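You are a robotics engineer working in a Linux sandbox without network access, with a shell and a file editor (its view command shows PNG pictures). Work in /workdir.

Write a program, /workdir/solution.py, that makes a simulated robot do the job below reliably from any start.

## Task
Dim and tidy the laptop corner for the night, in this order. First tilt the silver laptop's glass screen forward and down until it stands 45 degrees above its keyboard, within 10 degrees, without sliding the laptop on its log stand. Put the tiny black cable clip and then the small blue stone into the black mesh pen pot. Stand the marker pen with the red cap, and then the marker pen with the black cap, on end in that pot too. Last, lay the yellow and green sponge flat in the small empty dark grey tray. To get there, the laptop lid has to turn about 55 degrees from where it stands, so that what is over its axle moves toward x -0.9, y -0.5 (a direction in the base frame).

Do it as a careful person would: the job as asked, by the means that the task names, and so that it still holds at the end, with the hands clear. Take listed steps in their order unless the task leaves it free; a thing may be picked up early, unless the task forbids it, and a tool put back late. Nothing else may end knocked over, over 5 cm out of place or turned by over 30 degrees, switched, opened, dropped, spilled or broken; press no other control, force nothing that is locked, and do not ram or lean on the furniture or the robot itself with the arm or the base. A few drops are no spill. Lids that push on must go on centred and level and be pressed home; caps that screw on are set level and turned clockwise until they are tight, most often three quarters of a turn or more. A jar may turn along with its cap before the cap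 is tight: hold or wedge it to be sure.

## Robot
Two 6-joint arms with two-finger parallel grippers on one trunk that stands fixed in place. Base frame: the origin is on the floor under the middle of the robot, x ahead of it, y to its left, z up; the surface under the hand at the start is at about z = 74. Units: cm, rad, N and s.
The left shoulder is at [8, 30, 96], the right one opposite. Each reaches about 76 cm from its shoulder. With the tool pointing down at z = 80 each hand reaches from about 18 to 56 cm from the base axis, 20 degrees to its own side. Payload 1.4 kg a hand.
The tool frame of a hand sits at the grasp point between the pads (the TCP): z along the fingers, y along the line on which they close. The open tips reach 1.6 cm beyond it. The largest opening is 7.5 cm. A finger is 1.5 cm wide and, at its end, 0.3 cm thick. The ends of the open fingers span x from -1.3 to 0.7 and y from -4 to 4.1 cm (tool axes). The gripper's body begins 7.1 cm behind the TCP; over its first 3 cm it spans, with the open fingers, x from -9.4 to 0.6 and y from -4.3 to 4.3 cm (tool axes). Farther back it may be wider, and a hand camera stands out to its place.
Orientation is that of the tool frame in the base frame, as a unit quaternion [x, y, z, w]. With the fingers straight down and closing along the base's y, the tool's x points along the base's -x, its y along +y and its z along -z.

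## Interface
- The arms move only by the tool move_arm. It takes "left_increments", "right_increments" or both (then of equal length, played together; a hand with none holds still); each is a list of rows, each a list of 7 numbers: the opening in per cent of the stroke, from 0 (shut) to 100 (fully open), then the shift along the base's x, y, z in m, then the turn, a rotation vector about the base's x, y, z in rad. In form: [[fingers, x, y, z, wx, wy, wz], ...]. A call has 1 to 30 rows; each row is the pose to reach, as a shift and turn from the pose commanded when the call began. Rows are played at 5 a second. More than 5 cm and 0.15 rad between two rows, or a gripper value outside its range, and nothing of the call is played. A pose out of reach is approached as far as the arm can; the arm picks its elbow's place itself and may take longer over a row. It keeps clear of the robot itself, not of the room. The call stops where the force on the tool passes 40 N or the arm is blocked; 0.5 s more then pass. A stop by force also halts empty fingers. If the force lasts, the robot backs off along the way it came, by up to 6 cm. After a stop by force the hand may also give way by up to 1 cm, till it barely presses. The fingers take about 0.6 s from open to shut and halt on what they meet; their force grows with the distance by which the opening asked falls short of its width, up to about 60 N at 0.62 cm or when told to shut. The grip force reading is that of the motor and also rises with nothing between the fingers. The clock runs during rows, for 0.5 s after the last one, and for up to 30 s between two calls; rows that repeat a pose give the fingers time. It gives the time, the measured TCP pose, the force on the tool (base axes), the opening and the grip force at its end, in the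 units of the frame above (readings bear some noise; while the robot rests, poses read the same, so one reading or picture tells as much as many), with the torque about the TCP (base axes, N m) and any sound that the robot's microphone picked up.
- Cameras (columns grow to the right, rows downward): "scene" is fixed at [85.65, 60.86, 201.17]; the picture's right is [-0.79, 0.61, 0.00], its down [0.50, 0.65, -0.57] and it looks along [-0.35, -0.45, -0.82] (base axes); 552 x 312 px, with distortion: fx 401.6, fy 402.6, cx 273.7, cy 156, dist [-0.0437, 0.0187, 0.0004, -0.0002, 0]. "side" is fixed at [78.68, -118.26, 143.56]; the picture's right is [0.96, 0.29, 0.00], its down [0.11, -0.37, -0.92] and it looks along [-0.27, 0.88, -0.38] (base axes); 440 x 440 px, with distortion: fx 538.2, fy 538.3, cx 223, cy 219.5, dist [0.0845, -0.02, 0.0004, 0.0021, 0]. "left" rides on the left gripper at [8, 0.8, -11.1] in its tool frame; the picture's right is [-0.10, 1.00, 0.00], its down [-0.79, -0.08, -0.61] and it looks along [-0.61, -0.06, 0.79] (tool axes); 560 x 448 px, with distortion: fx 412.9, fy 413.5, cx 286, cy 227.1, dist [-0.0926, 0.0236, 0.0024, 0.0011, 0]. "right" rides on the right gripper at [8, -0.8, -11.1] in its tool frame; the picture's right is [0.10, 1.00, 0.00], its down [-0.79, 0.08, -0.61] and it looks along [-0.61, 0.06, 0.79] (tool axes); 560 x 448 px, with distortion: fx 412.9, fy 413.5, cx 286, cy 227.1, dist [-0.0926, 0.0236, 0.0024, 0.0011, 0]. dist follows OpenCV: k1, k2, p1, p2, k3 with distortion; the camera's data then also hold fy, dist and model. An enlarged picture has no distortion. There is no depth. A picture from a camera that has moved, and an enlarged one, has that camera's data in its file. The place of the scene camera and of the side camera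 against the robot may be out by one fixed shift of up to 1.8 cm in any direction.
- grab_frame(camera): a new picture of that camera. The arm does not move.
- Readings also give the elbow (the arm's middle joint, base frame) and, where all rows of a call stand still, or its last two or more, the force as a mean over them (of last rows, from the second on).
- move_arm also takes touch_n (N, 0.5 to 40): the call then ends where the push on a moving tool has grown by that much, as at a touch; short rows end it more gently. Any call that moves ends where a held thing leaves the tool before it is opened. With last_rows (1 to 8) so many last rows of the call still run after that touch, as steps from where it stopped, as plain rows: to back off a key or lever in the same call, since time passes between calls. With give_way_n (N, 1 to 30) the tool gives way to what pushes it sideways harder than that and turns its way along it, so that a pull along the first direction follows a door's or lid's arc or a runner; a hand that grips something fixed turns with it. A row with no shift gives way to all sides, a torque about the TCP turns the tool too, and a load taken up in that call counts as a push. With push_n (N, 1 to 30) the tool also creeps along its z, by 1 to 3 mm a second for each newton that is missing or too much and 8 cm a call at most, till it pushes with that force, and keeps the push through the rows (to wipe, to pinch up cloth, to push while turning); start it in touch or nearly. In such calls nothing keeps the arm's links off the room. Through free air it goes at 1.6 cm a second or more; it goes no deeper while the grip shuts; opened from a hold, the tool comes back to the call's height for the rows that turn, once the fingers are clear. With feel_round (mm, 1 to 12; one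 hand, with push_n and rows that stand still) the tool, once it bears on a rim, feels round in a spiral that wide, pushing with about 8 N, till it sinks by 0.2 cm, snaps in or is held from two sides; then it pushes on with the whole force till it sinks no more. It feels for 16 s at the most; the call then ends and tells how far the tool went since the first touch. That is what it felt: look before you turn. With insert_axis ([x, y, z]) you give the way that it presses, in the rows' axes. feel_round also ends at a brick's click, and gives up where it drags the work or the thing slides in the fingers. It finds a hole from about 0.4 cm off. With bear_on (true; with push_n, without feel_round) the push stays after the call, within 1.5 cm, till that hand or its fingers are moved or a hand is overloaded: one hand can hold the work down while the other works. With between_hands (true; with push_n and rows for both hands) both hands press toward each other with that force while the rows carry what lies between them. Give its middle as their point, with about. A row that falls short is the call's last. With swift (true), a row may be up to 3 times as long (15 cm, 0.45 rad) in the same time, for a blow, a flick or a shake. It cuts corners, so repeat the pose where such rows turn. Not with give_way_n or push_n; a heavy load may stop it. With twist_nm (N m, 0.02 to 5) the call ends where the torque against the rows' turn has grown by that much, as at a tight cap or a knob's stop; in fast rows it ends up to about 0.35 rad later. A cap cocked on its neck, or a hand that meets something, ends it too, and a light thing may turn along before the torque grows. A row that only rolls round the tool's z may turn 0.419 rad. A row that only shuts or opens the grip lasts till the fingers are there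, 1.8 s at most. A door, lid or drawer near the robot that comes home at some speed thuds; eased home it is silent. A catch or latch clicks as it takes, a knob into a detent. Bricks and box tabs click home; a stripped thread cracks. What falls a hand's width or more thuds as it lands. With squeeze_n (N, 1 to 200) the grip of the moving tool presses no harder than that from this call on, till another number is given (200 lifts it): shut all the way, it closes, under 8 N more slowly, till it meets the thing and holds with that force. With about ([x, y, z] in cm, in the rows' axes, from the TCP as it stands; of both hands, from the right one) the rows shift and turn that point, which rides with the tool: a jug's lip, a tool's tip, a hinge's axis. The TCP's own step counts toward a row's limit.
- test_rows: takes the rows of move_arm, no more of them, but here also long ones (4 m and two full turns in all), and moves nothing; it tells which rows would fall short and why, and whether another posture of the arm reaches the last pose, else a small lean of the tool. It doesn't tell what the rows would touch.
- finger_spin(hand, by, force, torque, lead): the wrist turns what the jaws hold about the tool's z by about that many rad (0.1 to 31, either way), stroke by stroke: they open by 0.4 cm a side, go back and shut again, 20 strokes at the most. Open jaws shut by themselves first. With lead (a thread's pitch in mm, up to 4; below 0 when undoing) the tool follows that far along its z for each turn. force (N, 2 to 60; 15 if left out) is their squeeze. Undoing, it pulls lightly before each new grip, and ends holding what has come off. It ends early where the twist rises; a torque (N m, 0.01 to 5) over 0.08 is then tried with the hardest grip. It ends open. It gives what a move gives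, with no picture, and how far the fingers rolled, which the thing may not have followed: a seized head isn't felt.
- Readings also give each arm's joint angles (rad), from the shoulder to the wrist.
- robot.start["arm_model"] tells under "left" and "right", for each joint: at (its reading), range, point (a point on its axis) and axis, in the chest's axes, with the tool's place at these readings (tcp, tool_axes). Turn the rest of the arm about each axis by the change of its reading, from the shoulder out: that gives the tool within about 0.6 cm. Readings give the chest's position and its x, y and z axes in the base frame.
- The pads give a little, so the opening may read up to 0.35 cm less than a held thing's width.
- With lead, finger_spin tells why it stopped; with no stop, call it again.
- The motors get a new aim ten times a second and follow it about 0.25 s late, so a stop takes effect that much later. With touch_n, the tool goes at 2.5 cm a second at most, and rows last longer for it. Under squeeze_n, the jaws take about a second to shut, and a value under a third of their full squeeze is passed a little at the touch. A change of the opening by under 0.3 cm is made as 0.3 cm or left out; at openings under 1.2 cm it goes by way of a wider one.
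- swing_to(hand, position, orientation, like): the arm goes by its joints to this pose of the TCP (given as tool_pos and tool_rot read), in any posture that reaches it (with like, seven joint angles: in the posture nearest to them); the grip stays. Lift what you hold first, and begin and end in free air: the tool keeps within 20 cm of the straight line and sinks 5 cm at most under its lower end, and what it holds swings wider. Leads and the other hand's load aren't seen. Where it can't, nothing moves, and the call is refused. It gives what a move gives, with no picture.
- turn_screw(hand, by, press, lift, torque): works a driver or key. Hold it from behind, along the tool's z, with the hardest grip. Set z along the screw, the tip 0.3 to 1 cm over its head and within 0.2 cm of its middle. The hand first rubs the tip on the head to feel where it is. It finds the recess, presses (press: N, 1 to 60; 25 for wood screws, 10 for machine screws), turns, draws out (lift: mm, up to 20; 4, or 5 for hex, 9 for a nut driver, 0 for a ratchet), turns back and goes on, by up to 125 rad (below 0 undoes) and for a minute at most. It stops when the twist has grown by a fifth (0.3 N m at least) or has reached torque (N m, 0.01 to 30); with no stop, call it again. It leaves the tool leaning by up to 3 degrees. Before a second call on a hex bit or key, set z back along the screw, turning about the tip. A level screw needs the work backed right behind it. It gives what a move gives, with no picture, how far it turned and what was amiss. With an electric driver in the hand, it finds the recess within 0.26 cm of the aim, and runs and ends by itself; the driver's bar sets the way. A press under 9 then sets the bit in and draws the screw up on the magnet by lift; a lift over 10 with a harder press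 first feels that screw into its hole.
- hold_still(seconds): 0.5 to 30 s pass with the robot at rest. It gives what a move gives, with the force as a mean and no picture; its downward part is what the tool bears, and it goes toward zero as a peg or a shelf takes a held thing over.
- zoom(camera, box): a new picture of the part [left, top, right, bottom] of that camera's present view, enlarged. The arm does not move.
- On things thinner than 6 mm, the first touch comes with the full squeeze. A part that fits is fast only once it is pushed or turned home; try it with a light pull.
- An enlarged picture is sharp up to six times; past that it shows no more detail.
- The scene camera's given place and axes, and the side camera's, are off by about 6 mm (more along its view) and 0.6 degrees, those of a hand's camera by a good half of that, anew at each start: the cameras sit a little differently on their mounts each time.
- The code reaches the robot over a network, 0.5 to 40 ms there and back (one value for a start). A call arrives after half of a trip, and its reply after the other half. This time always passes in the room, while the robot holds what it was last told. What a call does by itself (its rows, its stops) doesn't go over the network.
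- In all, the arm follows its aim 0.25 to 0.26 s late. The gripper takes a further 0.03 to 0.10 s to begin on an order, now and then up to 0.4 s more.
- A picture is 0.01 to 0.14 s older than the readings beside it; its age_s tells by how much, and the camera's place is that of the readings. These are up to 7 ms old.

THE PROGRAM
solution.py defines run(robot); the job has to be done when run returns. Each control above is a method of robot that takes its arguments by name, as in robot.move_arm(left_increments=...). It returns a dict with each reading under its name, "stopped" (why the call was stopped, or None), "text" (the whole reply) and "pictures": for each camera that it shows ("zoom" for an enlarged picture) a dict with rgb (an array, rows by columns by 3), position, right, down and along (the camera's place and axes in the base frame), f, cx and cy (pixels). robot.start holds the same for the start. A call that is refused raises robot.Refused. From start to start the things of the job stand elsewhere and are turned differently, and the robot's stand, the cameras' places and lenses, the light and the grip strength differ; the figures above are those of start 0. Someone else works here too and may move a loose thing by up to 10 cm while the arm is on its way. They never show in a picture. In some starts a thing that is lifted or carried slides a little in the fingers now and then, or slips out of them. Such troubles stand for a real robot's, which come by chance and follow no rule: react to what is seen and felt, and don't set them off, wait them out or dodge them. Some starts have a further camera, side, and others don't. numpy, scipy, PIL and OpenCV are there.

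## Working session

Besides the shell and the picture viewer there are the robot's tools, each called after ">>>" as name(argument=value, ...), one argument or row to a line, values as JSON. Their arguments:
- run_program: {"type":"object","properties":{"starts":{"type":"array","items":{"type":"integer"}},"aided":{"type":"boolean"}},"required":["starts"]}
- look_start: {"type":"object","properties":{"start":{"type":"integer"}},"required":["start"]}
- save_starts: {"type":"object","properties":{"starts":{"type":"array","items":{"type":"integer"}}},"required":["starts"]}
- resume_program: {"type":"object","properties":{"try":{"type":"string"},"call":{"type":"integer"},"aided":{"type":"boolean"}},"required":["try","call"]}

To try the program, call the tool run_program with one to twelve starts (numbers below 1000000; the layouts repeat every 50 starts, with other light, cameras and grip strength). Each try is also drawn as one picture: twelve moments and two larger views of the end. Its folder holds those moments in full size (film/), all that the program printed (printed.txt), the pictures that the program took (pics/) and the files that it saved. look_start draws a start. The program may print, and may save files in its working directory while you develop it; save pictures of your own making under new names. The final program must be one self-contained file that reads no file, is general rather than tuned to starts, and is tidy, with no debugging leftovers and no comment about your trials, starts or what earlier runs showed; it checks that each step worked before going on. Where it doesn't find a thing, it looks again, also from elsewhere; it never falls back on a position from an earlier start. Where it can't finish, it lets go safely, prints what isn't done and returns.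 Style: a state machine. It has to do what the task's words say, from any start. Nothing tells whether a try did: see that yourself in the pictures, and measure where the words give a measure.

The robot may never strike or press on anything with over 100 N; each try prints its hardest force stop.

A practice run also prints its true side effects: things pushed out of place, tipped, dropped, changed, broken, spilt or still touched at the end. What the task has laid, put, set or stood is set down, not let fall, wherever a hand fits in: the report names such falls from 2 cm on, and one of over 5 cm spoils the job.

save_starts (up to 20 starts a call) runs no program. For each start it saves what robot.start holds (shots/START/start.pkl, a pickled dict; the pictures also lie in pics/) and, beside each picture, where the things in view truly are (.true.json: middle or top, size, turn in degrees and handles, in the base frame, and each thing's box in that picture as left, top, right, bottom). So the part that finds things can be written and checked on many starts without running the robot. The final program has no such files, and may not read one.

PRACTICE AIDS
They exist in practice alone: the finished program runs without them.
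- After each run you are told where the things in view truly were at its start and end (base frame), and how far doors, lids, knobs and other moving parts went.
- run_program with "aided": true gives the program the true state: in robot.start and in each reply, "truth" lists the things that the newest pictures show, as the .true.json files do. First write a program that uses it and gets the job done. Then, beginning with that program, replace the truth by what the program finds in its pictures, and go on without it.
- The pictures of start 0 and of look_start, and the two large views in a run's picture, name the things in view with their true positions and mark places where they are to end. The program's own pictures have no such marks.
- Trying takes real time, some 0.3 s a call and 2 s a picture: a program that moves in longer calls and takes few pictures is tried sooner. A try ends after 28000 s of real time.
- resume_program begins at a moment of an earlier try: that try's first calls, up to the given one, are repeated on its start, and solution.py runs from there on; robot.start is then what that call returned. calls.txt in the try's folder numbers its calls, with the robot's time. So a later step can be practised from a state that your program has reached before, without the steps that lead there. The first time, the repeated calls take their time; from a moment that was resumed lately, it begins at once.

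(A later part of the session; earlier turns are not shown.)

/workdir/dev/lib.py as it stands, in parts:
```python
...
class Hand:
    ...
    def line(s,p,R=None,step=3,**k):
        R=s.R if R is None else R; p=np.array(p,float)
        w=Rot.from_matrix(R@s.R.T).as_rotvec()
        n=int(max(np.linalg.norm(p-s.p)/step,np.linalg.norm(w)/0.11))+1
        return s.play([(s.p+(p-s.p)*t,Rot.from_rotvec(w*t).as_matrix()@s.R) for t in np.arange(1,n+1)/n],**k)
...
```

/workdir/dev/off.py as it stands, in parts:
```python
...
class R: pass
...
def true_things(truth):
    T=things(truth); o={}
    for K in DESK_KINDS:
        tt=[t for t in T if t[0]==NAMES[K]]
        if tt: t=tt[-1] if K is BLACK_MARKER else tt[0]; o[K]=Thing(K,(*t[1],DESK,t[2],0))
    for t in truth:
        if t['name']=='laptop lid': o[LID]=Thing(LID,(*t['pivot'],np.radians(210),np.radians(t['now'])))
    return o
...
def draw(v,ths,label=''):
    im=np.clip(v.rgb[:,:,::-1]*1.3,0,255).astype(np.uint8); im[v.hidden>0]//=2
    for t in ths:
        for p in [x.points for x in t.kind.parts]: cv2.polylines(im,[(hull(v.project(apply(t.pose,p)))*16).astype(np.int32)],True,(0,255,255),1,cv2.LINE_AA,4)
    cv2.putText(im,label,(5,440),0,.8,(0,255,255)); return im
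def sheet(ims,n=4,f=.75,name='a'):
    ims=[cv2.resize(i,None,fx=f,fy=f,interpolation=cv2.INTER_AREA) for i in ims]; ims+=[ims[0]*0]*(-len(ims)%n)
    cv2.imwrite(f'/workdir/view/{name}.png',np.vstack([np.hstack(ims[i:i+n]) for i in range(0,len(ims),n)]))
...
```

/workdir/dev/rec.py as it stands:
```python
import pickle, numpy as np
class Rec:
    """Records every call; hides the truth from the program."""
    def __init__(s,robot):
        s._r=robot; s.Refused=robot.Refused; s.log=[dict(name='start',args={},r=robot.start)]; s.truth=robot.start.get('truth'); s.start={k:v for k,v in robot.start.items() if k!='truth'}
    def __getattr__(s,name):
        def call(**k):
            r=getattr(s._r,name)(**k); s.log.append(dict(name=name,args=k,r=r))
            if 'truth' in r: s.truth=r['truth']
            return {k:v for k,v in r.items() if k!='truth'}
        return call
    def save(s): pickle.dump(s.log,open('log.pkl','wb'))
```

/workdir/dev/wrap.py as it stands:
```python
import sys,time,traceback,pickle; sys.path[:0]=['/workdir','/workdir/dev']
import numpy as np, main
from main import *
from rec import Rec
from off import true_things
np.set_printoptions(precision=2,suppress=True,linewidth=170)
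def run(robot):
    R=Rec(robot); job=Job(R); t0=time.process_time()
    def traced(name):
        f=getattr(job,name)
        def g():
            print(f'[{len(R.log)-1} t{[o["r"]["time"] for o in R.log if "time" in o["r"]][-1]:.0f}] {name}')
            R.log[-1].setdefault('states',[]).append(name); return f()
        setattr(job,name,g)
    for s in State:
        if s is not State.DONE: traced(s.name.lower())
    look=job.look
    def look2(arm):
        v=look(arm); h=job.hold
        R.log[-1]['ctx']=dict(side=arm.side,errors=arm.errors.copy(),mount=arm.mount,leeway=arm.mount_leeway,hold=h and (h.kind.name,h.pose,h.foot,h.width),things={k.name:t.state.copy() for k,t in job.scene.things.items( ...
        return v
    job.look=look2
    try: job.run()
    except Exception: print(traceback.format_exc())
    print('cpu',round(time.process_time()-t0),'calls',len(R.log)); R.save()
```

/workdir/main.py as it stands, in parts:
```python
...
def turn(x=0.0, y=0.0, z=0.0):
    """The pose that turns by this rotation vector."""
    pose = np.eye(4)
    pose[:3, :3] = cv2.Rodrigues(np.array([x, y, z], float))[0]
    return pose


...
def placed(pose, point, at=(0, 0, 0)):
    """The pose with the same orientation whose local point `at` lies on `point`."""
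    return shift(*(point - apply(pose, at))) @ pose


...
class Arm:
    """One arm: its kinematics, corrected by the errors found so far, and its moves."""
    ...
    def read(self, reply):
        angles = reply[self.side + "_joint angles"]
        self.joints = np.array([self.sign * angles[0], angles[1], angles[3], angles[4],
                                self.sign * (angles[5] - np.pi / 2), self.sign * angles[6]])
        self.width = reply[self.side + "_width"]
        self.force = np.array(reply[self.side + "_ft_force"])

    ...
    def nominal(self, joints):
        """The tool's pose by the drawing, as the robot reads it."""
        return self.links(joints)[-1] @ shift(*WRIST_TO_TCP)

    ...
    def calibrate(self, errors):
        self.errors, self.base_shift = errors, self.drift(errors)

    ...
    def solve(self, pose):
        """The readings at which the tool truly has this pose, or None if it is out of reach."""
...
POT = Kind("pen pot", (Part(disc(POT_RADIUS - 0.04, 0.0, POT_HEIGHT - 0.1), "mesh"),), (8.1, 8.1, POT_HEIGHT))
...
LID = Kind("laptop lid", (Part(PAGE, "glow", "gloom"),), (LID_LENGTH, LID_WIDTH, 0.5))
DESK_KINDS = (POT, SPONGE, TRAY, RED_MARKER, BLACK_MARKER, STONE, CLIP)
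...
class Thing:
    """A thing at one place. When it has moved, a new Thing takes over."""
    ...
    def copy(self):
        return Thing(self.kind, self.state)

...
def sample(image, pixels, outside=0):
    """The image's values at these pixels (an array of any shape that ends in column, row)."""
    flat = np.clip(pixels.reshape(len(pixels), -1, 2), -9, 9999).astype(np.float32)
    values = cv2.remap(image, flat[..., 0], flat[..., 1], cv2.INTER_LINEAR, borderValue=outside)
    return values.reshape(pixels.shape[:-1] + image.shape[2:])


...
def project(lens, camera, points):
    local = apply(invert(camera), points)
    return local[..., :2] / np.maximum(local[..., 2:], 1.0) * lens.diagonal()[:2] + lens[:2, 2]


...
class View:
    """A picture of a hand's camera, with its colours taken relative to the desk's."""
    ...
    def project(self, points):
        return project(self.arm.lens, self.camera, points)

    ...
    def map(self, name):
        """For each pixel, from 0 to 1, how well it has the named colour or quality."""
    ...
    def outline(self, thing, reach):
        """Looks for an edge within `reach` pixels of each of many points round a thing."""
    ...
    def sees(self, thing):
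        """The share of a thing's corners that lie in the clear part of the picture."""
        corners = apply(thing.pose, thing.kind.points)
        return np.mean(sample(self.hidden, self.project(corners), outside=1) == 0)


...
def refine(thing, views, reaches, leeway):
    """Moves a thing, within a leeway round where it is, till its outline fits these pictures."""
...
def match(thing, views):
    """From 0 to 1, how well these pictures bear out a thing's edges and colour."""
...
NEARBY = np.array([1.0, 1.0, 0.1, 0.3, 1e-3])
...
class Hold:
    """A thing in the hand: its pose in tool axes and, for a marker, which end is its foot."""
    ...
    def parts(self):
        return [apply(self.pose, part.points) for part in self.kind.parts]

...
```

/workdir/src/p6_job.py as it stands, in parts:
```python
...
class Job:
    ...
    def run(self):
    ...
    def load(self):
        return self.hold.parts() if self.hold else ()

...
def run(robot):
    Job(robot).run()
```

>>> run_program(
  starts=[1],
  aided=true,
)

```text
start 1: the program ran to its end; ended at 489 s after 261 calls; force stops 0; side effects: none; picture: runs/013_start1/film.png
truly, at the start (base frame, cm): laptop lid middle [59.0, 22.9, 95.8], turned to 100.1 degrees (shut 0.0, open 125.0); cable clip middle [32.4, -33.3, 75.1], turned 166.0 degrees; pen pot middle [55.2, -15.9, 78.9], turned 16.0 degrees; blue stone middle [29.0, -19.5, 75.2], turned 29.0 degrees; marker pen middle [42.4, -33.8, 74.9], turned 54.0 degrees; pen pot top [55.2, -15.9, 74.4], turned 16.0 degrees; marker pen middle [46.0, -15.0, 74.9], turned -90.0 degrees; sponge middle [37.8, -14.9, 75.6]; parts tray top [56.6, -30.5, 74.3], turned -97.0 degrees; laptop control key middle [39.7, 27.0, 84.2], slid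 to -0.0 (shut 0.0, open 0.2); laptop shift key middle [42.1, 27.1, 84.2], slid to -0.0 (shut 0.0, open 0.2); laptop caps key middle [43.5, 29.2, 84.2], slid to -0.0 (shut 0.0, open 0.2); laptop function key middle [40.8, 25.1, 84.2], slid to -0.0 (shut 0.0, open 0.2); laptop a key middle [44.6, 27.3, 84.2], slid to -0.0 (shut 0.0, open 0.2); laptop tab key middle [45.3, 30.2, 84.2], slid to -0.0 (shut 0.0, open 0.2); laptop z key middle [43.8, 24.3, 84.2], slid to -0.0 (shut 0.0, open 0.2)
truly, at the end (base frame, cm): laptop lid middle [50.7, 18.2, 93.1], turned to 47.7 degrees (shut 0.0, open 125.0); cable clip middle [54.5, -14.1, 75.2], turned 128.0 degrees; pen pot middle [55.8, -15.9, 78.9], turned 18.0 degrees; blue stone middle [56.3, -16.4, 75.6], turned 45.0 degrees; marker pen middle [57.2, -18.4, 83.5], turned -70.0 degrees; pen pot top [55.8, -15.9, 74.4], turned 18.0 degrees; marker pen middle [55.0, -13.5, 83.3], turned 126.0 degrees; sponge middle [56.0, -30.4, 76.0]; parts tray top [56.6, -30.5, 74.3], turned -97.0 degrees; laptop tab key middle [45.3, 30.2, 84.2], slid to -0.0 (shut 0.0, open 0.2); laptop escape key middle [47.2, 31.3, 84.2], slid to -0.0 (shut 0.0, open 0.2); computer mouse middle [41.5, -58.1, 76.1], turned -92.0 degrees; computer mouse scroll wheel middle [44.2, -57.9, 76.7], turned to -0.0 degrees (shut 0.0, open 360.0); laptop q key middle [46.4, 28.3, 84.2], slid to -0.0 (shut 0.0, open 0.2); laptop one key middle [48.3, 29.4, 84.2], slid to -0.0 (shut 0.0, open 0.2); charging pad middle [51.2, -50.0, 74.5], turned -90.0 degrees
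truly, parts that move: laptop lid turns from 0 (shut) to 125 (open) degrees: 100.1 at the start, 47.7 to 100.1 on the way, 47.7 at the end; laptop control key slides from 0 (shut) to 2 (open) mm: -0 at the start, -0 to -0 on the way, -0 at the end; laptop shift key slides from 0 (shut) to 2 (open) mm: -0 at the start, -0 to -0 on the way, -0 at the end; laptop caps key slides from 0 (shut) to 2 (open) mm: -0 at the start, -0 to -0 on the way, -0 at the end; laptop function key slides from 0 (shut) to 2 (open) mm: -0 at the start, -0 to -0 on the way, -0 at the end; laptop a key slides from 0 (shut) to 2 (open) mm: -0 at the start, -0 to -0 on the way, -0 at the end; laptop tab key slides from 0 (shut) to 2 (open) mm: -0 at the start, -0 to -0 on the way, -0 at the end; laptop z key slides from 0 (shut) to 2 (open) mm: -0 at the start, -0 to -0 on the way, -0 at the end
[0 t0] survey
[17 t18] find_lid
[25 t45] tilt_lid
The left hand stopped: stopped in row 2 (left hand): the force on the tool changed by as much as was asked; the commanded pose now lies on the row's line, as far along as the tool got
Setback in TILT_LID: the fingers did not get behind the lid
[30 t53] recover
[31 t58] check_lid
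The screen stands at 106 degrees.
[33 t59] tilt_lid
[42 t80] check_lid
The screen stands at 45 degrees.
Done: tilt the laptop's screen to 45 degrees.
[44 t81] approach
[48 t88] grasp
[58 t101] aim
[60 t106] put_in
[70 t122] check_pot
Done: put the cable clip into the pot.
[74 t125] approach
[78 t132] grasp
[86 t143] aim
[88 t150] put_in
Setback in PUT_IN: the blue stone did not get into the pot
[95 t159] recover
[96 t161] aim
[98 t166] put_in
[100 t171] aim
[102 t176] put_in
[104 t182] aim
[106 t187] put_in
[108 t192] aim
[110 t197] put_in
[112 t203] aim
[116 t211] put_in
[118 t216] aim
[120 t220] put_in
[122 t225] aim
[124 t230] put_in
[126 t235] aim
[128 t240] put_in
[130 t245] aim
[134 t252] put_in
[136 t256] aim
[138 t261] put_in
[140 t265] aim
[142 t270] put_in
[144 t275] aim
[146 t280] put_in
[148 t285] aim
[150 t290] put_in
[152 t295] aim
[156 t303] put_in
[158 t308] aim
[160 t313] put_in
[162 t319] aim
[164 t326] put_in
[171 t341] check_pot
Done: put the blue stone into the pot.
[175 t345] approach
[179 t355] grasp
[189 t368] aim
[191 t371] stand
[204 t391] check_pot
Done: stand the marker with the red cap in the pot.
[208 t398] approach
[212 t410] grasp
[216 t418] aim
[218 t425] stand
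[229 t443] check_pot
Done: stand the marker with the black cap in the pot.
[233 t450] approach
[237 t456] grasp
[241 t465] aim
[243 t468] lay
[255 t480] check_tray
Done: lay the sponge in the tray.
[259 t485] finish
cpu 180 calls 262
```

View /workdir/runs/013_start1/film.png

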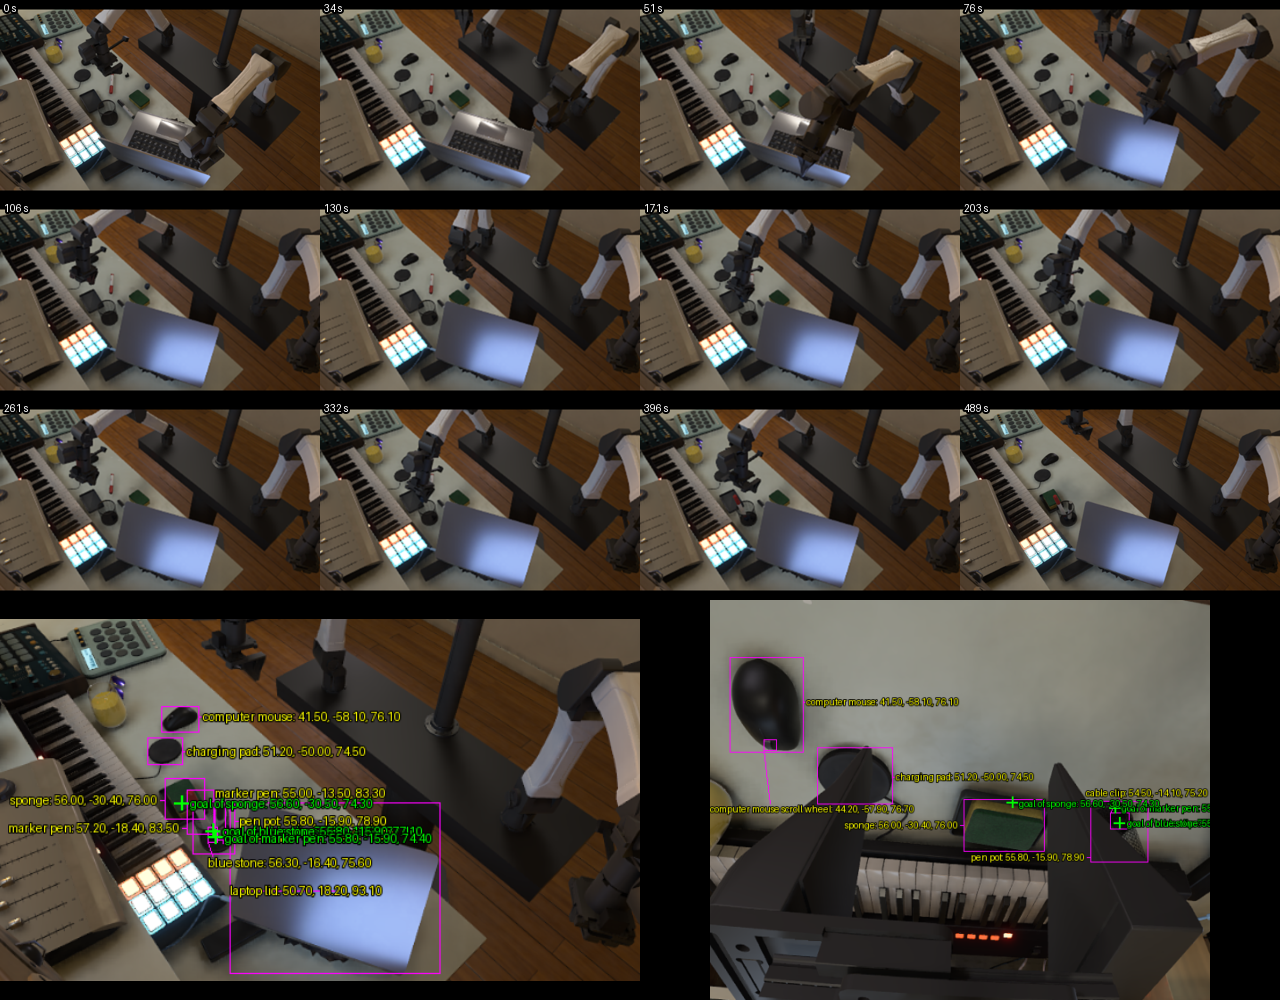

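```bash
cd /workdir
cat > dev/calls.py <<'E'
from off import *
L=pickle.load(open(f'/workdir/runs/{sys.argv[1]}/log.pkl','rb')); a,b=int(sys.argv[2]),int(sys.argv[3])
for i,o in enumerate(L):
    if not a<=i<=b: continue
    r=o['r']
    if o['name']=='move_arm':
        s='left' if 'left_increments' in o['args'] else 'right'; rows=np.array(o['args'][s+'_increments'])
        print(i,s[0],len(rows),'g%.0f'%rows[-1,0],rows[-1,1:4]*100,{k:v for k,v in o['args'].items() if 'incr' not in k} or '','->',np.array(r[s+'_tool_pos']),'w',r[s+'_width'],'F',np.array(r[s+'_ft_force']),(r['stopped'] or '')[:90],o.get('states',''))
    else: print(i,o['name'],o.get('states',''))
E
cd dev; python3 calls.py 013_start1 25 97
```

```text
25 grab_frame ['tilt_lid']
26 l 13 g0 [37.85  3.05  4.26]  -> [ 61.08  31.39 108.44] w 0.0 F [-10.2   0.9  -6.2]  
27 l 1 g0 [0.79 0.17 0.43]  -> [ 62.63  31.48 109.09] w 0.0 F [-0.4 -1.1  0.9]  
28 l 1 g0 [-0.77  0.14 -0.13]  -> [ 62.1   31.59 108.49] w 0.0 F [ 8.9 -0.7  3.5]  
29 l 1 g0 [-0.26 -0.02  0.45]  -> [ 61.7   31.64 108.96] w 0.0 F [-2.8 -0.2 -3. ]  
30 l 5 g0 [ 0.22 -0.06 -4.62] {'touch_n': 15.0} -> [ 61.62  31.56 108.63] w 0.0 F [-8.4  0.4 -5.8] stopped in row 2 (left hand): the force on the tool changed by as much as was asked; the c ['recover']
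31 l 17 g0 [-36.37  17.78 -11.06]  -> [25.03 49.67 97.89] w 0.0 F [4.5 2.6 2.6]  ['check_lid']
32 r 3 g0 [ 3.83 -8.09 -0.27]  -> [ 31.03 -17.81  99.19] w 0.0 F [-3.   2.5 -2.1]  
33 grab_frame ['tilt_lid']
34 l 17 g0 [ 36.87 -18.01  10.94]  -> [ 61.84  31.44 109.33] w 0.0 F [7.1 0.7 5. ]  
35 l 1 g0 [ 0.11  0.21 -0.5 ]  -> [ 62.12  31.7  107.48] w 0.0 F [-6.5  0.5 -4.6]  
36 l 1 g0 [-0.19 -0.05  1.32]  -> [ 62.12  31.84 109.73] w 0.0 F [ 8.2 -0.9  5. ]  
37 l 1 g0 [-0.17 -0.14 -0.85]  -> [ 61.73  31.73 108.36] w 0.0 F [-1.9  0.6 -1.4]  
38 l 1 g0 [ 0.17 -0.06  0.53]  -> [ 61.88  31.65 108.83] w 0.0 F [4.8 0.  3.6]  
39 l 5 g0 [ 0.09  0.05 -4.54] {'touch_n': 15.0} -> [ 62.03  31.7  103.84] w 0.0 F [ 5.7 -0.6  1.8]  
40 l 27 g0 [-19.84 -11.18  -4.49]  -> [ 42.99  20.5  100.95] w 0.0 F [-1.3  1.4 -0.8]  
41 l 2 g0 [-0.91  0.1   3.48]  -> [ 41.24  20.74 103.49] w 0.0 F [-4.5  2.5 -3.4]  
42 l 12 g0 [-15.98  28.6   -5.93]  -> [25.62 49.57 98.08] w 0.0 F [1.7 0.5 2.2]  ['check_lid']
43 r 1 g0 [ 0.06 -0.28  0.15]  -> [ 31.04 -18.22  99.31] w 0.0 F [-1.4  3.4  1.6]  
44 grab_frame ['approach']
45 r 15 g61 [  1.17 -15.57 -14.23]  -> [ 32.01 -33.73  85.28] w 4.6 F [ 2.2 -0.1  0.8]  
46 grab_frame 
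47 r 2 g61 [ 0.3  -0.06 -3.56]  -> [ 32.68 -33.84  81.96] w 4.6 F [-0.8 -0.8  0.9]  
48 grab_frame ['grasp']
49 r 2 g61 [-0.41  0.22 -3.68] {'touch_n': 15.0} -> [ 32.45 -33.75  78.23] w 4.6 F [-0.8 -1.2  2.6]  
50 r 1 g61 [-0.16  0.12  0.07] {'touch_n': 15.0} -> [ 32.22 -33.77  78.09] w 4.6 F [ 3.4  0.1 -0.7]  
51 r 1 g61 [0.03 0.12 0.18] {'touch_n': 15.0} -> [ 32.18 -33.62  78.04] w 4.6 F [-0.3 -0.3  1. ]  
52 r 1 g61 [ 0.1  -0.01  0.21] {'touch_n': 15.0} -> [ 32.21 -33.6   78.07] w 4.6 F [ 2.3 -0.5 -2.4]  
53 r 2 g61 [ 0.06 -0.07 -2.29] {'touch_n': 15.0} -> [ 32.42 -33.66  76.33] w 4.6 F [ 0.5 -1.7  1.7]  
54 r 1 g61 [-0.21  0.06 -0.56] {'touch_n': 15.0} -> [ 32.13 -33.53  75.69] w 4.6 F [-2.6 -1.   1.8]  
55 r 1 g61 [ 0.16 -0.14  0.1 ] {'touch_n': 15.0} -> [ 32.15 -33.6   75.61] w 4.6 F [-3.5  1.7  1.3]  
56 r 1 g61 [ 0.13 -0.05  0.17] {'touch_n': 15.0} -> [ 32.13 -33.62  75.64] w 4.6 F [-0.8 -0.5  0.4]  
57 r 4 g0 [0. 0. 0.] {'squeeze_n': 15} -> [ 32.04 -33.55  75.67] w 1.54 F [ 1.6  0.  -0.1]  
58 r 6 g0 [ 0.26 -0.11  6.09]  -> [ 32.36 -33.71  81.59] w 1.54 F [ 3.2  0.7 -2.3]  ['aim']
59 r 9 g0 [22.08  7.44  9.82]  -> [ 54.57 -26.32  92.14] w 1.54 F [-11.4   0.2  -3.2]  
60 grab_frame ['put_in']
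61 r 4 g0 [-0.08 10.74 -3.52]  -> [ 54.43 -15.38  88.42] w 1.54 F [ 0.  -0.6 -0.4]  
62 grab_frame 
63 r 1 g0 [ 0.39 -0.1  -1.7 ]  -> [ 54.91 -15.48  87.14] w 1.54 F [-5.1 -1.   1.9]  
64 r 1 g0 [-0.16 -0.   -0.46]  -> [ 54.77 -15.57  86.5 ] w 1.54 F [-0.8  0.   0.9]  
65 r 1 g0 [-0.02  0.1   0.19]  -> [ 54.78 -15.58  86.35] w 1.54 F [-5.8 -2.1 -0.2]  
66 r 1 g0 [-0.01  0.08  0.38]  -> [ 54.73 -15.53  86.4 ] w 1.54 F [1.7 0.4 0.3]  
67 r 4 g0 [ 0.04  0.1  -3.7 ] {'touch_n': 15.0} -> [ 54.94 -15.3   83.65] w 1.54 F [ 0.2 -0.4  1.4]  
68 r 4 g30 [0. 0. 0.]  -> [ 54.94 -15.32  83.64] w 2.25 F [-0.2 -0.8  2. ]  
69 r 6 g30 [0.02 0.01 5.99]  -> [ 54.67 -15.49  88.22] w 2.25 F [-2.9 -0.9 -1.3]  
70 r 4 g0 [0. 0. 0.]  -> [ 54.65 -15.49  88.42] w 0.0 F [ 0.6 -0.1 -0.2]  ['check_pot']
71 r 2 g100 [-4.27 -1.63  4.63]  -> [ 50.47 -16.79  92.91] w 7.5 F [8.2 2.7 1.9]  
72 grab_frame 
73 r 5 g100 [-7.54  3.45  3.12]  -> [ 43.1  -13.57  96.27] w 7.5 F [5.8 1.5 2.7]  
74 grab_frame ['approach']
75 r 6 g75 [-14.41  -5.46 -11.15]  -> [ 28.52 -18.89  85.4 ] w 5.7 F [5.1 3.2 0.1]  
76 grab_frame 
77 r 1 g75 [ 0.13 -0.07 -3.43]  -> [ 28.98 -18.78  82.46] w 5.7 F [-0.6  0.9  2.6]  
78 grab_frame ['grasp']
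79 r 4 g75 [-0.35 -0.19 -4.1 ] {'touch_n': 15.0} -> [ 28.37 -19.24  78.14] w 5.7 F [-0.1  0.4  1.5]  
80 r 1 g75 [0.26 0.23 0.23] {'touch_n': 15.0} -> [ 28.39 -19.21  78.22] w 5.7 F [-3.  -2.   0.4]  
81 r 1 g75 [0.22 0.21 0.15] {'touch_n': 15.0} -> [ 28.8  -19.01  78.37] w 5.7 F [1.7 0.5 0. ]  
82 r 1 g75 [-0.19 -0.02 -0.03] {'touch_n': 15.0} -> [ 28.63 -19.01  78.39] w 5.7 F [-0.4 -1.   0.2]  
83 r 4 g75 [-0.05 -0.01 -2.53] {'touch_n': 15.0} -> [ 28.79 -18.88  76.02] w 5.7 F [-0.7 -1.3  2. ]  
84 r 1 g75 [-0.2  -0.11 -0.18] {'touch_n': 15.0} -> [ 28.51 -19.    75.79] w 5.7 F [ 0.2 -0.3  2.6]  
85 r 4 g0 [0. 0. 0.] {'squeeze_n': 25} -> [ 28.45 -18.98  75.66] w 2.74 F [-0.4 -0.2  2.3]  
86 r 6 g0 [ 0.16 -0.02  6.21]  -> [ 28.14 -19.2   81.54] w 2.74 F [ 0.1  0.8 -1.9]  ['aim']
87 r 10 g0 [26.48 -6.94 10.04]  -> [ 55.12 -25.9   91.91] w 2.74 F [-11.4   0.5  -3. ]  
88 grab_frame ['put_in']
89 r 4 g0 [-0.58 10.08 -3.15]  -> [ 54.38 -16.07  88.87] w 2.74 F [-1.6 -0.5  0.7]  
90 grab_frame 
91 r 1 g0 [ 0.46  0.38 -2.14]  -> [ 55.09 -15.7   87.08] w 2.74 F [-6.4 -2.9  0.3]  
92 r 1 g0 [-0.22  0.01 -0.27]  -> [ 54.61 -15.71  86.34] w 2.74 F [-0.8 -1.4 -1. ]  
93 r 1 g0 [0.27 0.02 0.41]  -> [ 54.79 -15.76  86.29] w 2.74 F [-3.3 -2.2 -1.1]  
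94 r 1 g0 [0.08 0.05 0.53]  -> [ 54.84 -15.72  86.74] w 2.74 F [-3.1 -1.2 -1.8]  
95 r 4 g0 [ 0.07  0.03 -3.42] {'touch_n': 15.0} -> [ 55.24 -15.52  84.52] w 2.74 F [0.9 0.1 0.8]  ['recover']
96 r 4 g0 [0. 0. 0.] {'squeeze_n': 25} -> [ 55.23 -15.52  84.5 ] w 2.74 F [ 0.4 -0.3  0.5]  ['aim']
97 r 8 g0 [ -0.48 -10.65   7.14]  -> [ 54.43 -25.98  90.05] w 2.74 F [-0.8  0.1 -1.2]  
```

```bash
cd /workdir/dev && cat >> off.py <<'E'
KINDS={k.name:k for k in (*DESK_KINDS,LID)}
class Log:
    def __init__(s,d):
        s.L=pickle.load(open(f'/workdir/runs/{d}/log.pkl','rb')); s.rb=R(); s.rb.start=s.L[0]['r']
    def frames(s): return [i for i,o in enumerate(s.L) if 'ctx' in o]
    def state(s,i): return [n for o in s.L[:i] for n in o.get('states',[])][-1]
    def hold(s,i):
        h=s.L[i]['ctx']['hold']; return h and Hold(KINDS[h[0]],*h[1:])
    def things(s,i): return {KINDS[k]:Thing(KINDS[k],v) for k,v in s.L[i]['ctx']['things'].items()}
    def truth(s,i): return s.L[i]['r'].get('truth',[])
    def view(s,i,load=True):
        c=s.L[i]['ctx']; a=Arm(s.rb,c['side']); a.mount,a.mount_leeway=c['mount'],c['leeway']; a.calibrate(c['errors'])
        a.read([o for o in s.L[:i] if o['name'] in('move_arm','start')][-1]['r']); h=s.hold(i)
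        return View(a,s.L[i]['r']['pictures'][c['side']],h.parts() if h and load and c['side']=='right' else ())
def raw(v,label='',gain=1.3,gamma=1):
    im=np.clip(255*(v.rgb[:,:,::-1]/255)**gamma*gain,0,255).astype(np.uint8); cv2.putText(im,label,(5,440),0,.8,(0,255,255)); return im
E
cat > t11.py <<'E'
from off import *
G=Log(sys.argv[1]); ids=[int(a) for a in sys.argv[2:]]
if not ids: print([(i,G.state(i)) for i in G.frames()])
else: sheet([raw(G.view(i),str(i),1.1,.6) for i in ids],n=3,f=.9)
E
python3 t11.py 013_start1;  python3 t11.py 013_start1 72 173 175 193 201 206 208 231 233
```

```text
[(3, 'survey'), (5, 'survey'), (7, 'survey'), (9, 'survey'), (11, 'survey'), (13, 'survey'), (15, 'survey'), (17, 'survey'), (19, 'find_lid'), (21, 'find_lid'), (23, 'find_lid'), (25, 'find_lid'), (33, 'check_lid'), (44, 'check_lid'), (46, 'approach'), (48, 'approach'), (60, 'aim'), (62, 'put_in'), (72, 'check_pot'), (74, 'check_pot'), (76, 'approach'), (78, 'approach'), (88, 'aim'), (90, 'put_in'), (98, 'aim'), (100, 'put_in'), (102, 'aim'), (104, 'put_in'), (106, 'aim'), (108, 'put_in'), (110, 'aim'), (112, 'put_in'), (114, 'aim'), (116, 'aim'), (118, 'put_in'), (120, 'aim'), (122, 'put_in'), (124, 'aim'), (126, 'put_in'), (128, 'aim'), (130, 'put_in'), (132, 'aim'), (134, 'aim'), (136, 'put_in'), (138, 'aim'), (140, 'put_in'), (142, 'aim'), (144, 'put_in'), (146, 'aim'), (148, 'put_in'), (150, 'aim'), (152, 'put_in'), (154, 'aim'), (156, 'aim'), (158, 'put_in'), (160, 'aim'), (162, 'put_in'), (164, 'aim'), (166, 'put_in'), (173, 'check_pot'), (175, 'check_pot'), (177, 'approach'), (179, 'approach'), (191, 'aim'), (193, 'stand'), (202, 'stand'), (206, 'check_pot'), (208, 'check_pot'), (210, 'approach'), (212, 'approach'), (218, 'aim'), (220, 'stand'), (227, 'stand'), (231,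 'check_pot'), (233, 'check_pot'), (235, 'approach'), (237, 'approach'), (243, 'aim'), (245, 'lay'), (250, 'lay'), (257, 'check_tray'), (259, 'check_tray')]Traceback (most recent call last):
  File "/workdir/dev/t11.py", line 4, in <module>
    else: sheet([raw(G.view(i),str(i),1.1,.6) for i in ids],n=3,f=.9)
                     ~~~~~~^^^
  File "/workdir/dev/off.py", line 74, in view
    c=s.L[i]['ctx']; a=Arm(s.rb,c['side']); a.mount,a.mount_leeway=c['mount'],c['leeway']; a.calibrate(c['errors'])
      ~~~~~~^^^^^^^
KeyError: 'ctx'
```

```bash
cd /workdir/dev && python3 t11.py 013_start1 72 173 175 193 202 206 208 231 233
```

```text
(no output)
```

View /workdir/view/a.png

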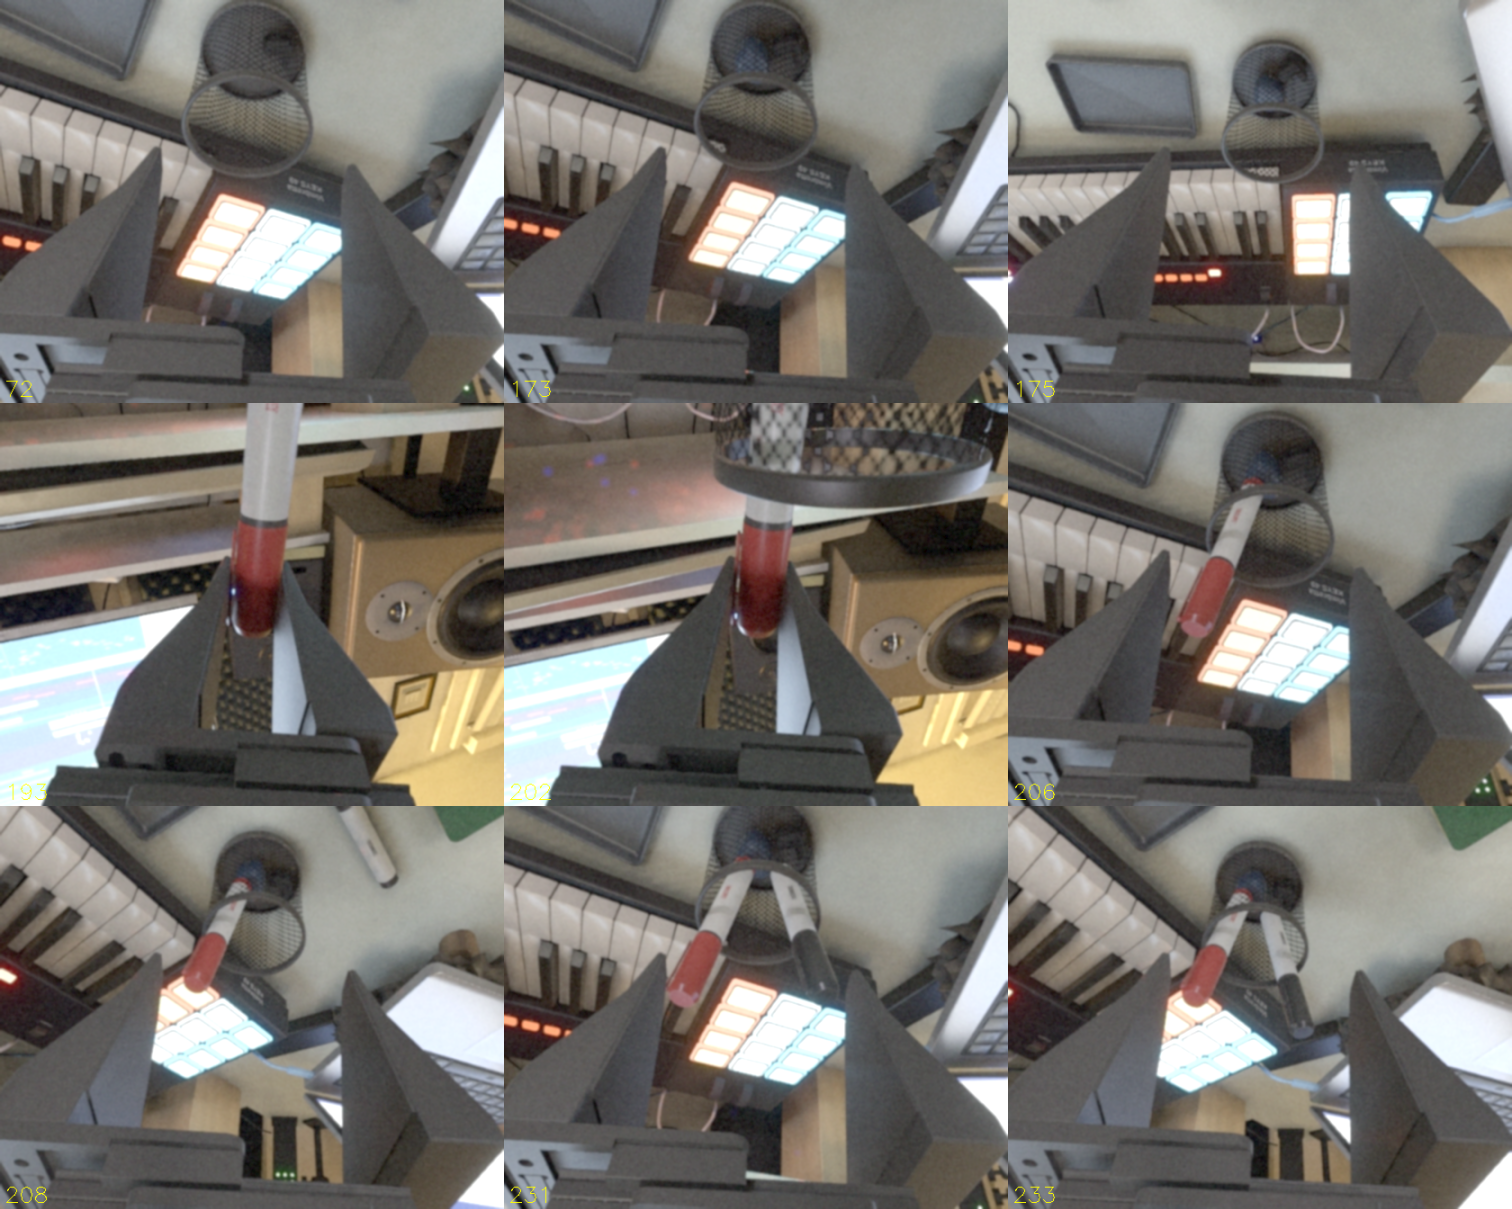

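```bash
cd /workdir/dev && cat > t12.py <<'E'
from off import *
G=Log(sys.argv[1]); side=sys.argv[2]; A=Arm(G.rb,side); cmd=A.nominal(A.joints); qc0=A.joints; q0=A.joints; out=[]
for i,o in enumerate(G.L):
    if o['name']!='move_arm' or side+'_increments' not in o['args']: continue
    row=np.array(o['args'][side+'_increments'][-1]); cmd=placed(turn(*row[4:])@cmd,cmd[:3,3]+100*row[1:4]); A.read(o['r'])
    if o['r']['stopped']: print('stop',i); cmd=A.nominal(A.joints)
    qc=A.solve(cmd)
    if qc is None: continue
    out.append((i,*(qc-qc0),*(qc-A.joints),*(A.joints-q0))); qc0=qc; q0=A.joints
out=np.array(out); np.set_printoptions(precision=1)
for r in out[(out[:,0]>=int(sys.argv[3]))&(out[:,0]<=int(sys.argv[4]))]: print(int(r[0]),'dcmd',np.round(r[1:7]*1000).astype(int),'lag',np.round(r[7:13]*1000).astype(int))
im=np.full((600,1500,3),255,np.uint8)
for j in range(6):
    x0,y0=250+500*(j%3),150+300*(j//3); cv2.line(im,(x0-240,y0),(x0+240,y0),(200,200,200)); cv2.line(im,(x0,y0-140),(x0,y0+140),(200,200,200))
    for r in out: cv2.circle(im,(int(x0+55*np.arcsinh(r[13+j]*100)),int(y0-3000*r[7+j])),2,(255,0,0),-1)
    cv2.putText(im,f'j{j} (30px=10mrad)',(x0-240,y0-120),0,.5,0)
cv2.imwrite('../view/a.png',im)
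E
python3 t12.py 013_start1 right 186 232
```

```text
186 dcmd [  3   3 -10   6   0   2] lag [  2  20  -6 -14  -3   7]
187 dcmd [-1  0 -5  1  0  2] lag [  1  18  -8 -14  -3   9]
188 dcmd [0 0 0 0 0 0] lag [  1  16  -2 -12  -3   8]
189 dcmd [  -1 -125  -46  174    0    1] lag [  0  -3 -12  -1  -3   9]
190 dcmd [ -41   47 -554  145 -155  564] lag [-10   7  12 -13  -9   3]
192 dcmd [   58  -541  1363 -1993  -157   352] lag [  5  30   1 -37  -1   7]
194 dcmd [ 19  12  -5 -16  21  -4] lag [  6  24  -4 -34   3   3]
195 dcmd [ 1 -6 -5  3  4 -4] lag [  7  20  -9 -32   7   4]
196 dcmd [ 1 -4 -5  2  4  0] lag [  8  15  -5 -31  11   4]
197 dcmd [0 0 0 0 0 0] lag [  8  15  -5 -31  11   7]
198 dcmd [   0  365   62 -425    4    3] lag [  8  31  -6 -18  13   9]
199 dcmd [ 0 16  4  8  2  2] lag [ 2 42 -2  0  5  9]
200 dcmd [-6 12  3 19 -8  0] lag [-2 45  3 33 -3  7]
201 dcmd [-4  4  3 33 -8 -2] lag [ 0 47 10 61 -3  7]
203 dcmd [0 0 0 0 0 0] lag [-1 26 -3  2 -5  7]
204 dcmd [ -24 -244   -1  246  -23   -5] lag [ -8   4  -2 -10 -11   3]
205 dcmd [  135   238 -1215  2071   196  -168] lag [  3 -22  28 -22   5   2]
207 dcmd [ -96  -65  -99  206 -137 -585] lag [ -2 -32  26 -18  -8   5]
209 dcmd [-130  -83  593 -295 -239 2247] lag [  2 -14  17 -22  -1  20]
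211 dcmd [ -53  144  120 -268  -25  -38] lag [-2 16 -1 -4 -4  2]
213 dcmd [ -4 110   7 -88  -3 -15] lag [ 1 16 -1 -6 -1  3]
214 dcmd [  3  64   8 -75   3   1] lag [ 2 21 -6 -8  3  4]
215 dcmd [0 0 0 0 0 0] lag [ 1 21 -6 -4  3  2]
216 dcmd [   0 -145  -30  177    3   -1] lag [  1 -10 -12   5   6   1]
217 dcmd [   88   154  -865   442   339 -1809] lag [  3  -7  33 -26   2  -1]
219 dcmd [  314  -647  1204 -1469   185   154] lag [  0  15  12 -27  -2   8]
221 dcmd [-5  7  0 -7 -8 10] lag [ -2  14  10 -25  -2   8]
222 dcmd [0 0 0 0 0 0] lag [  0  12  10 -25   1   8]
223 dcmd [   0  256  153 -411    4    1] lag [ -2  28  12 -29   0   7]
224 dcmd [-2  9 11 -5 -1 -1] lag [ -2  36  16 -18   1   6]
225 dcmd [ 0  8  3 11  1 -1] lag [-3 42 16 -1  1  5]
226 dcmd [-2  7  0 16 -1 -1] lag [-2 44 12 29  5  5]
228 dcmd [0 0 0 0 0 0] lag [-3 27 12 -6  2  5]
229 dcmd [  23 -184  -60  245   20   11] lag [  4   1  -1 -16   4   9]
230 dcmd [ -122   370 -1062  1525  -133    45] lag [  0   7  27 -27  -1   9]
232 dcmd [-102  -37  -87  199 -137 -591] lag [ -5 -19  10 -13  -7  -1]
```

View /workdir/view/a.png

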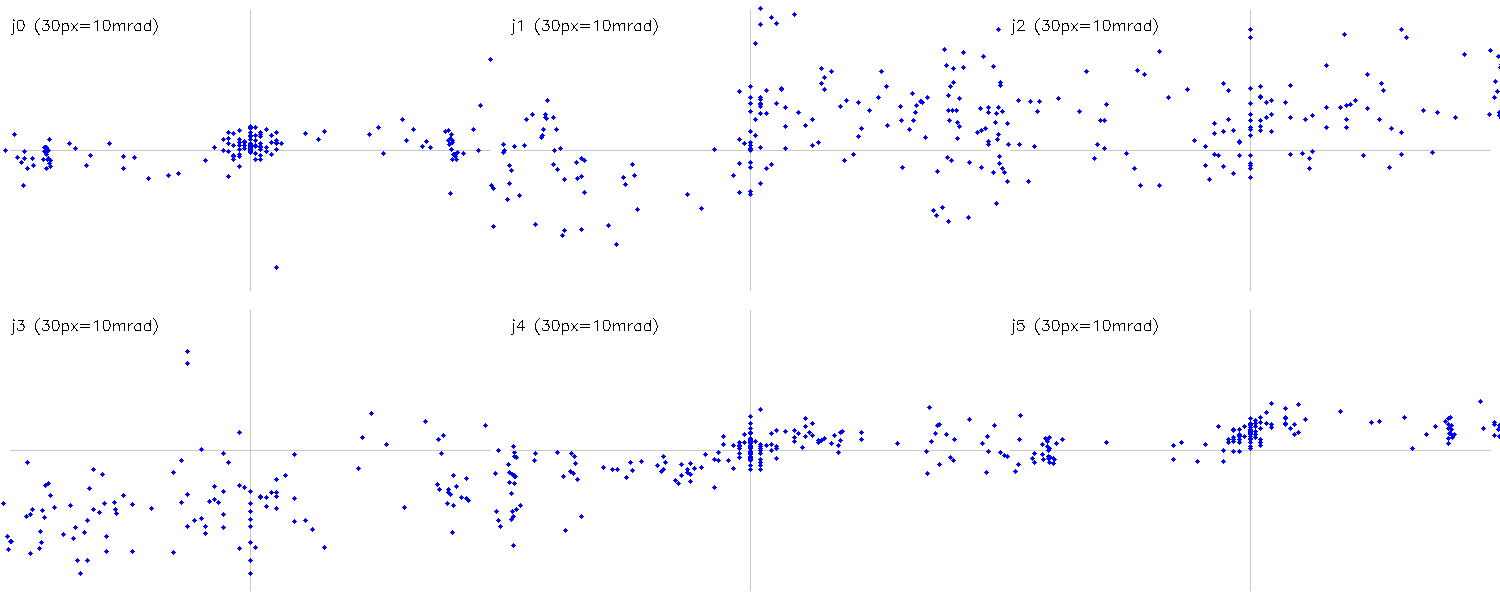

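```bash
cd /workdir/dev && cat > t13.py <<'E'
from off import *
G=Log(sys.argv[1]); ids=[int(a) for a in sys.argv[2:]]; ims=[]
for i in ids:
    v=G.view(i); pot=refine(G.things(i)[POT],[v],(12,7,4),NEARBY); x=np.linspace(-5,5,200); X,Y=np.meshgrid(x,x)
    pix=v.project(np.dstack([X+pot.state[0],Y+pot.state[1],X*0+75.4])); rgb=cv2.GaussianBlur(sample(v.rgb.astype(np.float32),pix),(0,0),5)/v.desk_colour
    im=np.clip(sample(v.rgb,pix)[:,:,::-1]/v.desk_colour[::-1]*600,0,255).astype(np.uint8)
    a=cv2.cvtColor(np.clip(rgb.mean(2)*900-100,0,255).astype(np.uint8),8); b=cv2.cvtColor(np.clip((rgb[...,2]/rgb[...,0]-.8)*400,0,255).astype(np.uint8),8)
    T={t['name']:t for t in G.truth(i) if 'centre' in t}
    for m in (im,a,b):
        cv2.circle(m,(100,100),74,(0,255,255))
        for n,c in (('blue stone',(255,0,0)),('cable clip',(0,0,255))):
            if n in T and 'pen pot' in T: cv2.circle(m,tuple((100+20*(np.array(T[n]['centre'][:2])-T['pen pot']['centre'][:2])).astype(int).tolist()),3,c,-1)
    cv2.putText(im,f'{i} {match(pot,[v]):.2f}',(3,14),0,.5,(255,0,255)); ims.append(np.vstack([im,a,b]))
sheet(ims,n=8,f=1)
E
python3 t13.py 013_start1 60 72 74 90 173 175 191 208
```

```text
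/workdir/dev/t13.py:7: RuntimeWarning: invalid value encountered in divide
  a=cv2.cvtColor(np.clip(rgb.mean(2)*900-100,0,255).astype(np.uint8),8); b=cv2.cvtColor(np.clip((rgb[...,2]/rgb[...,0]-.8)*400,0,255).astype(np.uint8),8)
/workdir/dev/t13.py:7: RuntimeWarning: invalid value encountered in cast
  a=cv2.cvtColor(np.clip(rgb.mean(2)*900-100,0,255).astype(np.uint8),8); b=cv2.cvtColor(np.clip((rgb[...,2]/rgb[...,0]-.8)*400,0,255).astype(np.uint8),8)
```

View /workdir/view/a.png

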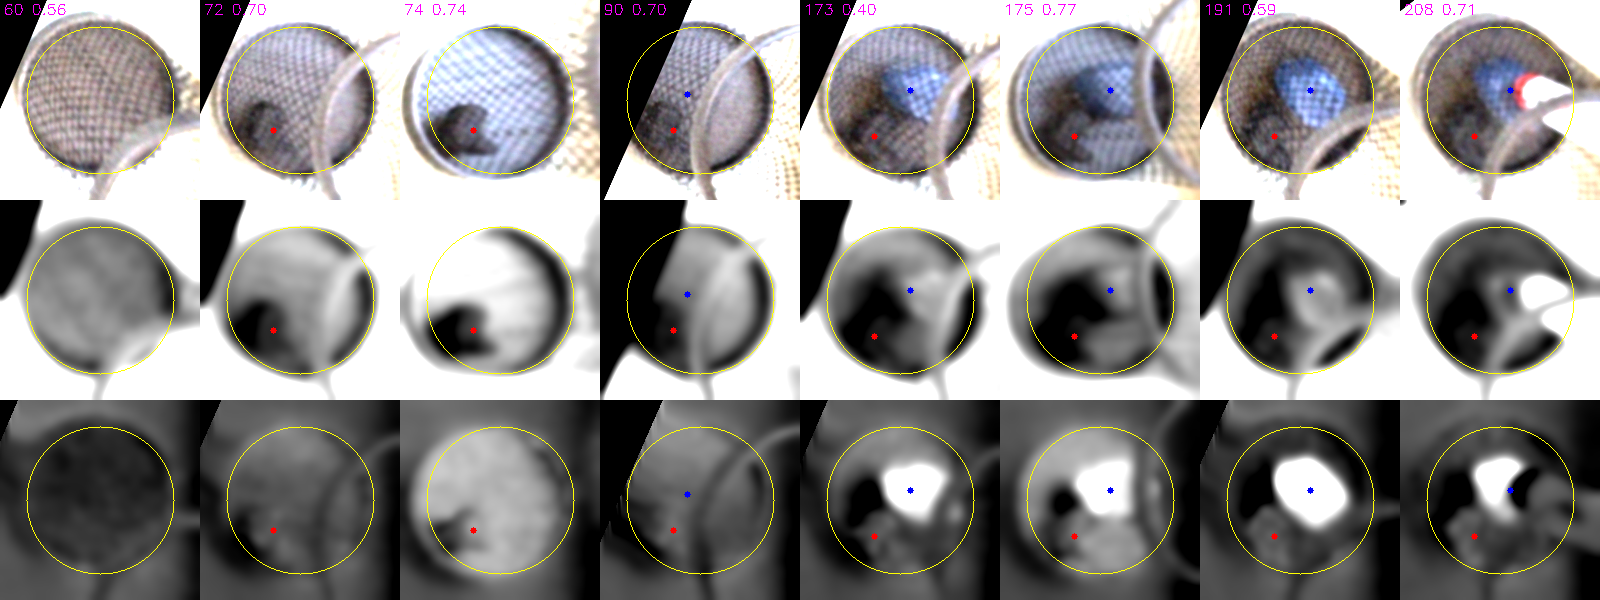

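```bash
cd /workdir/dev && cat > t14.py <<'E'
from off import *
G=Log(sys.argv[1]); K=getattr(main,sys.argv[2]); ims=[]
for i in map(int,sys.argv[3:]):
    v=G.view(i); T=true_things(G.truth(i)); t0=G.things(i).get(K) or T[K]; t=refine(t0.copy(),[v],(12,7,4),NEARBY if K is not LID else np.array([2,2,.5,.1,.1]))
    print(i,round(match(t,[v]),2),round(v.sees(t),2),(t.state-T[K].state)*[1,1,1,57,57] if K in T else None)
    im=draw(v,[t],str(i))
    for p in v.outline(t,4).pixels: cv2.circle(im,tuple(p.round().astype(int).tolist()),2,(0,0,255),-1)
    ims.append(im)
sheet(ims,n=3,f=.9,name=sys.argv[2])
E
python3 t14.py 013_start1 POT 62 100 104 114 173 202;  python3 t14.py 013_start1 LID 19 21 23 25 33 44
```

```text
62 0.69 0.67 [  0.3    1.64   0.19 -40.21   0.03]
100 0.36 0.45 [  0.05   1.47   0.05 -43.55   0.07]
104 0.43 0.52 [ -0.04   1.44  -0.01 -41.69   0.08]
114 0.54 1.0 [ -0.01   1.21   0.13 -55.44   0.09]
173 0.4 0.89 [ -0.44   1.27  -0.01 -49.23   0.12]
202 0.26 0.39 [ -0.15   1.22  -0.03 -14.44   0.13]
19 0.82 1.0 [-0.4  -1.04  0.1   8.61  4.22]
21 0.75 1.0 [-1.12 -2.08  0.86  6.21  5.2 ]
23 0.71 1.0 [-3.6   0.41 -0.31  3.69  5.56]
25 0.79 0.75 [0.72 1.55 0.11 0.21 2.11]
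33 0.82 1.0 [-0.09 -0.48  0.28  3.59  5.3 ]
44 0.92 1.0 [ 0.61  0.16 -0.14  0.73 -2.24]
```

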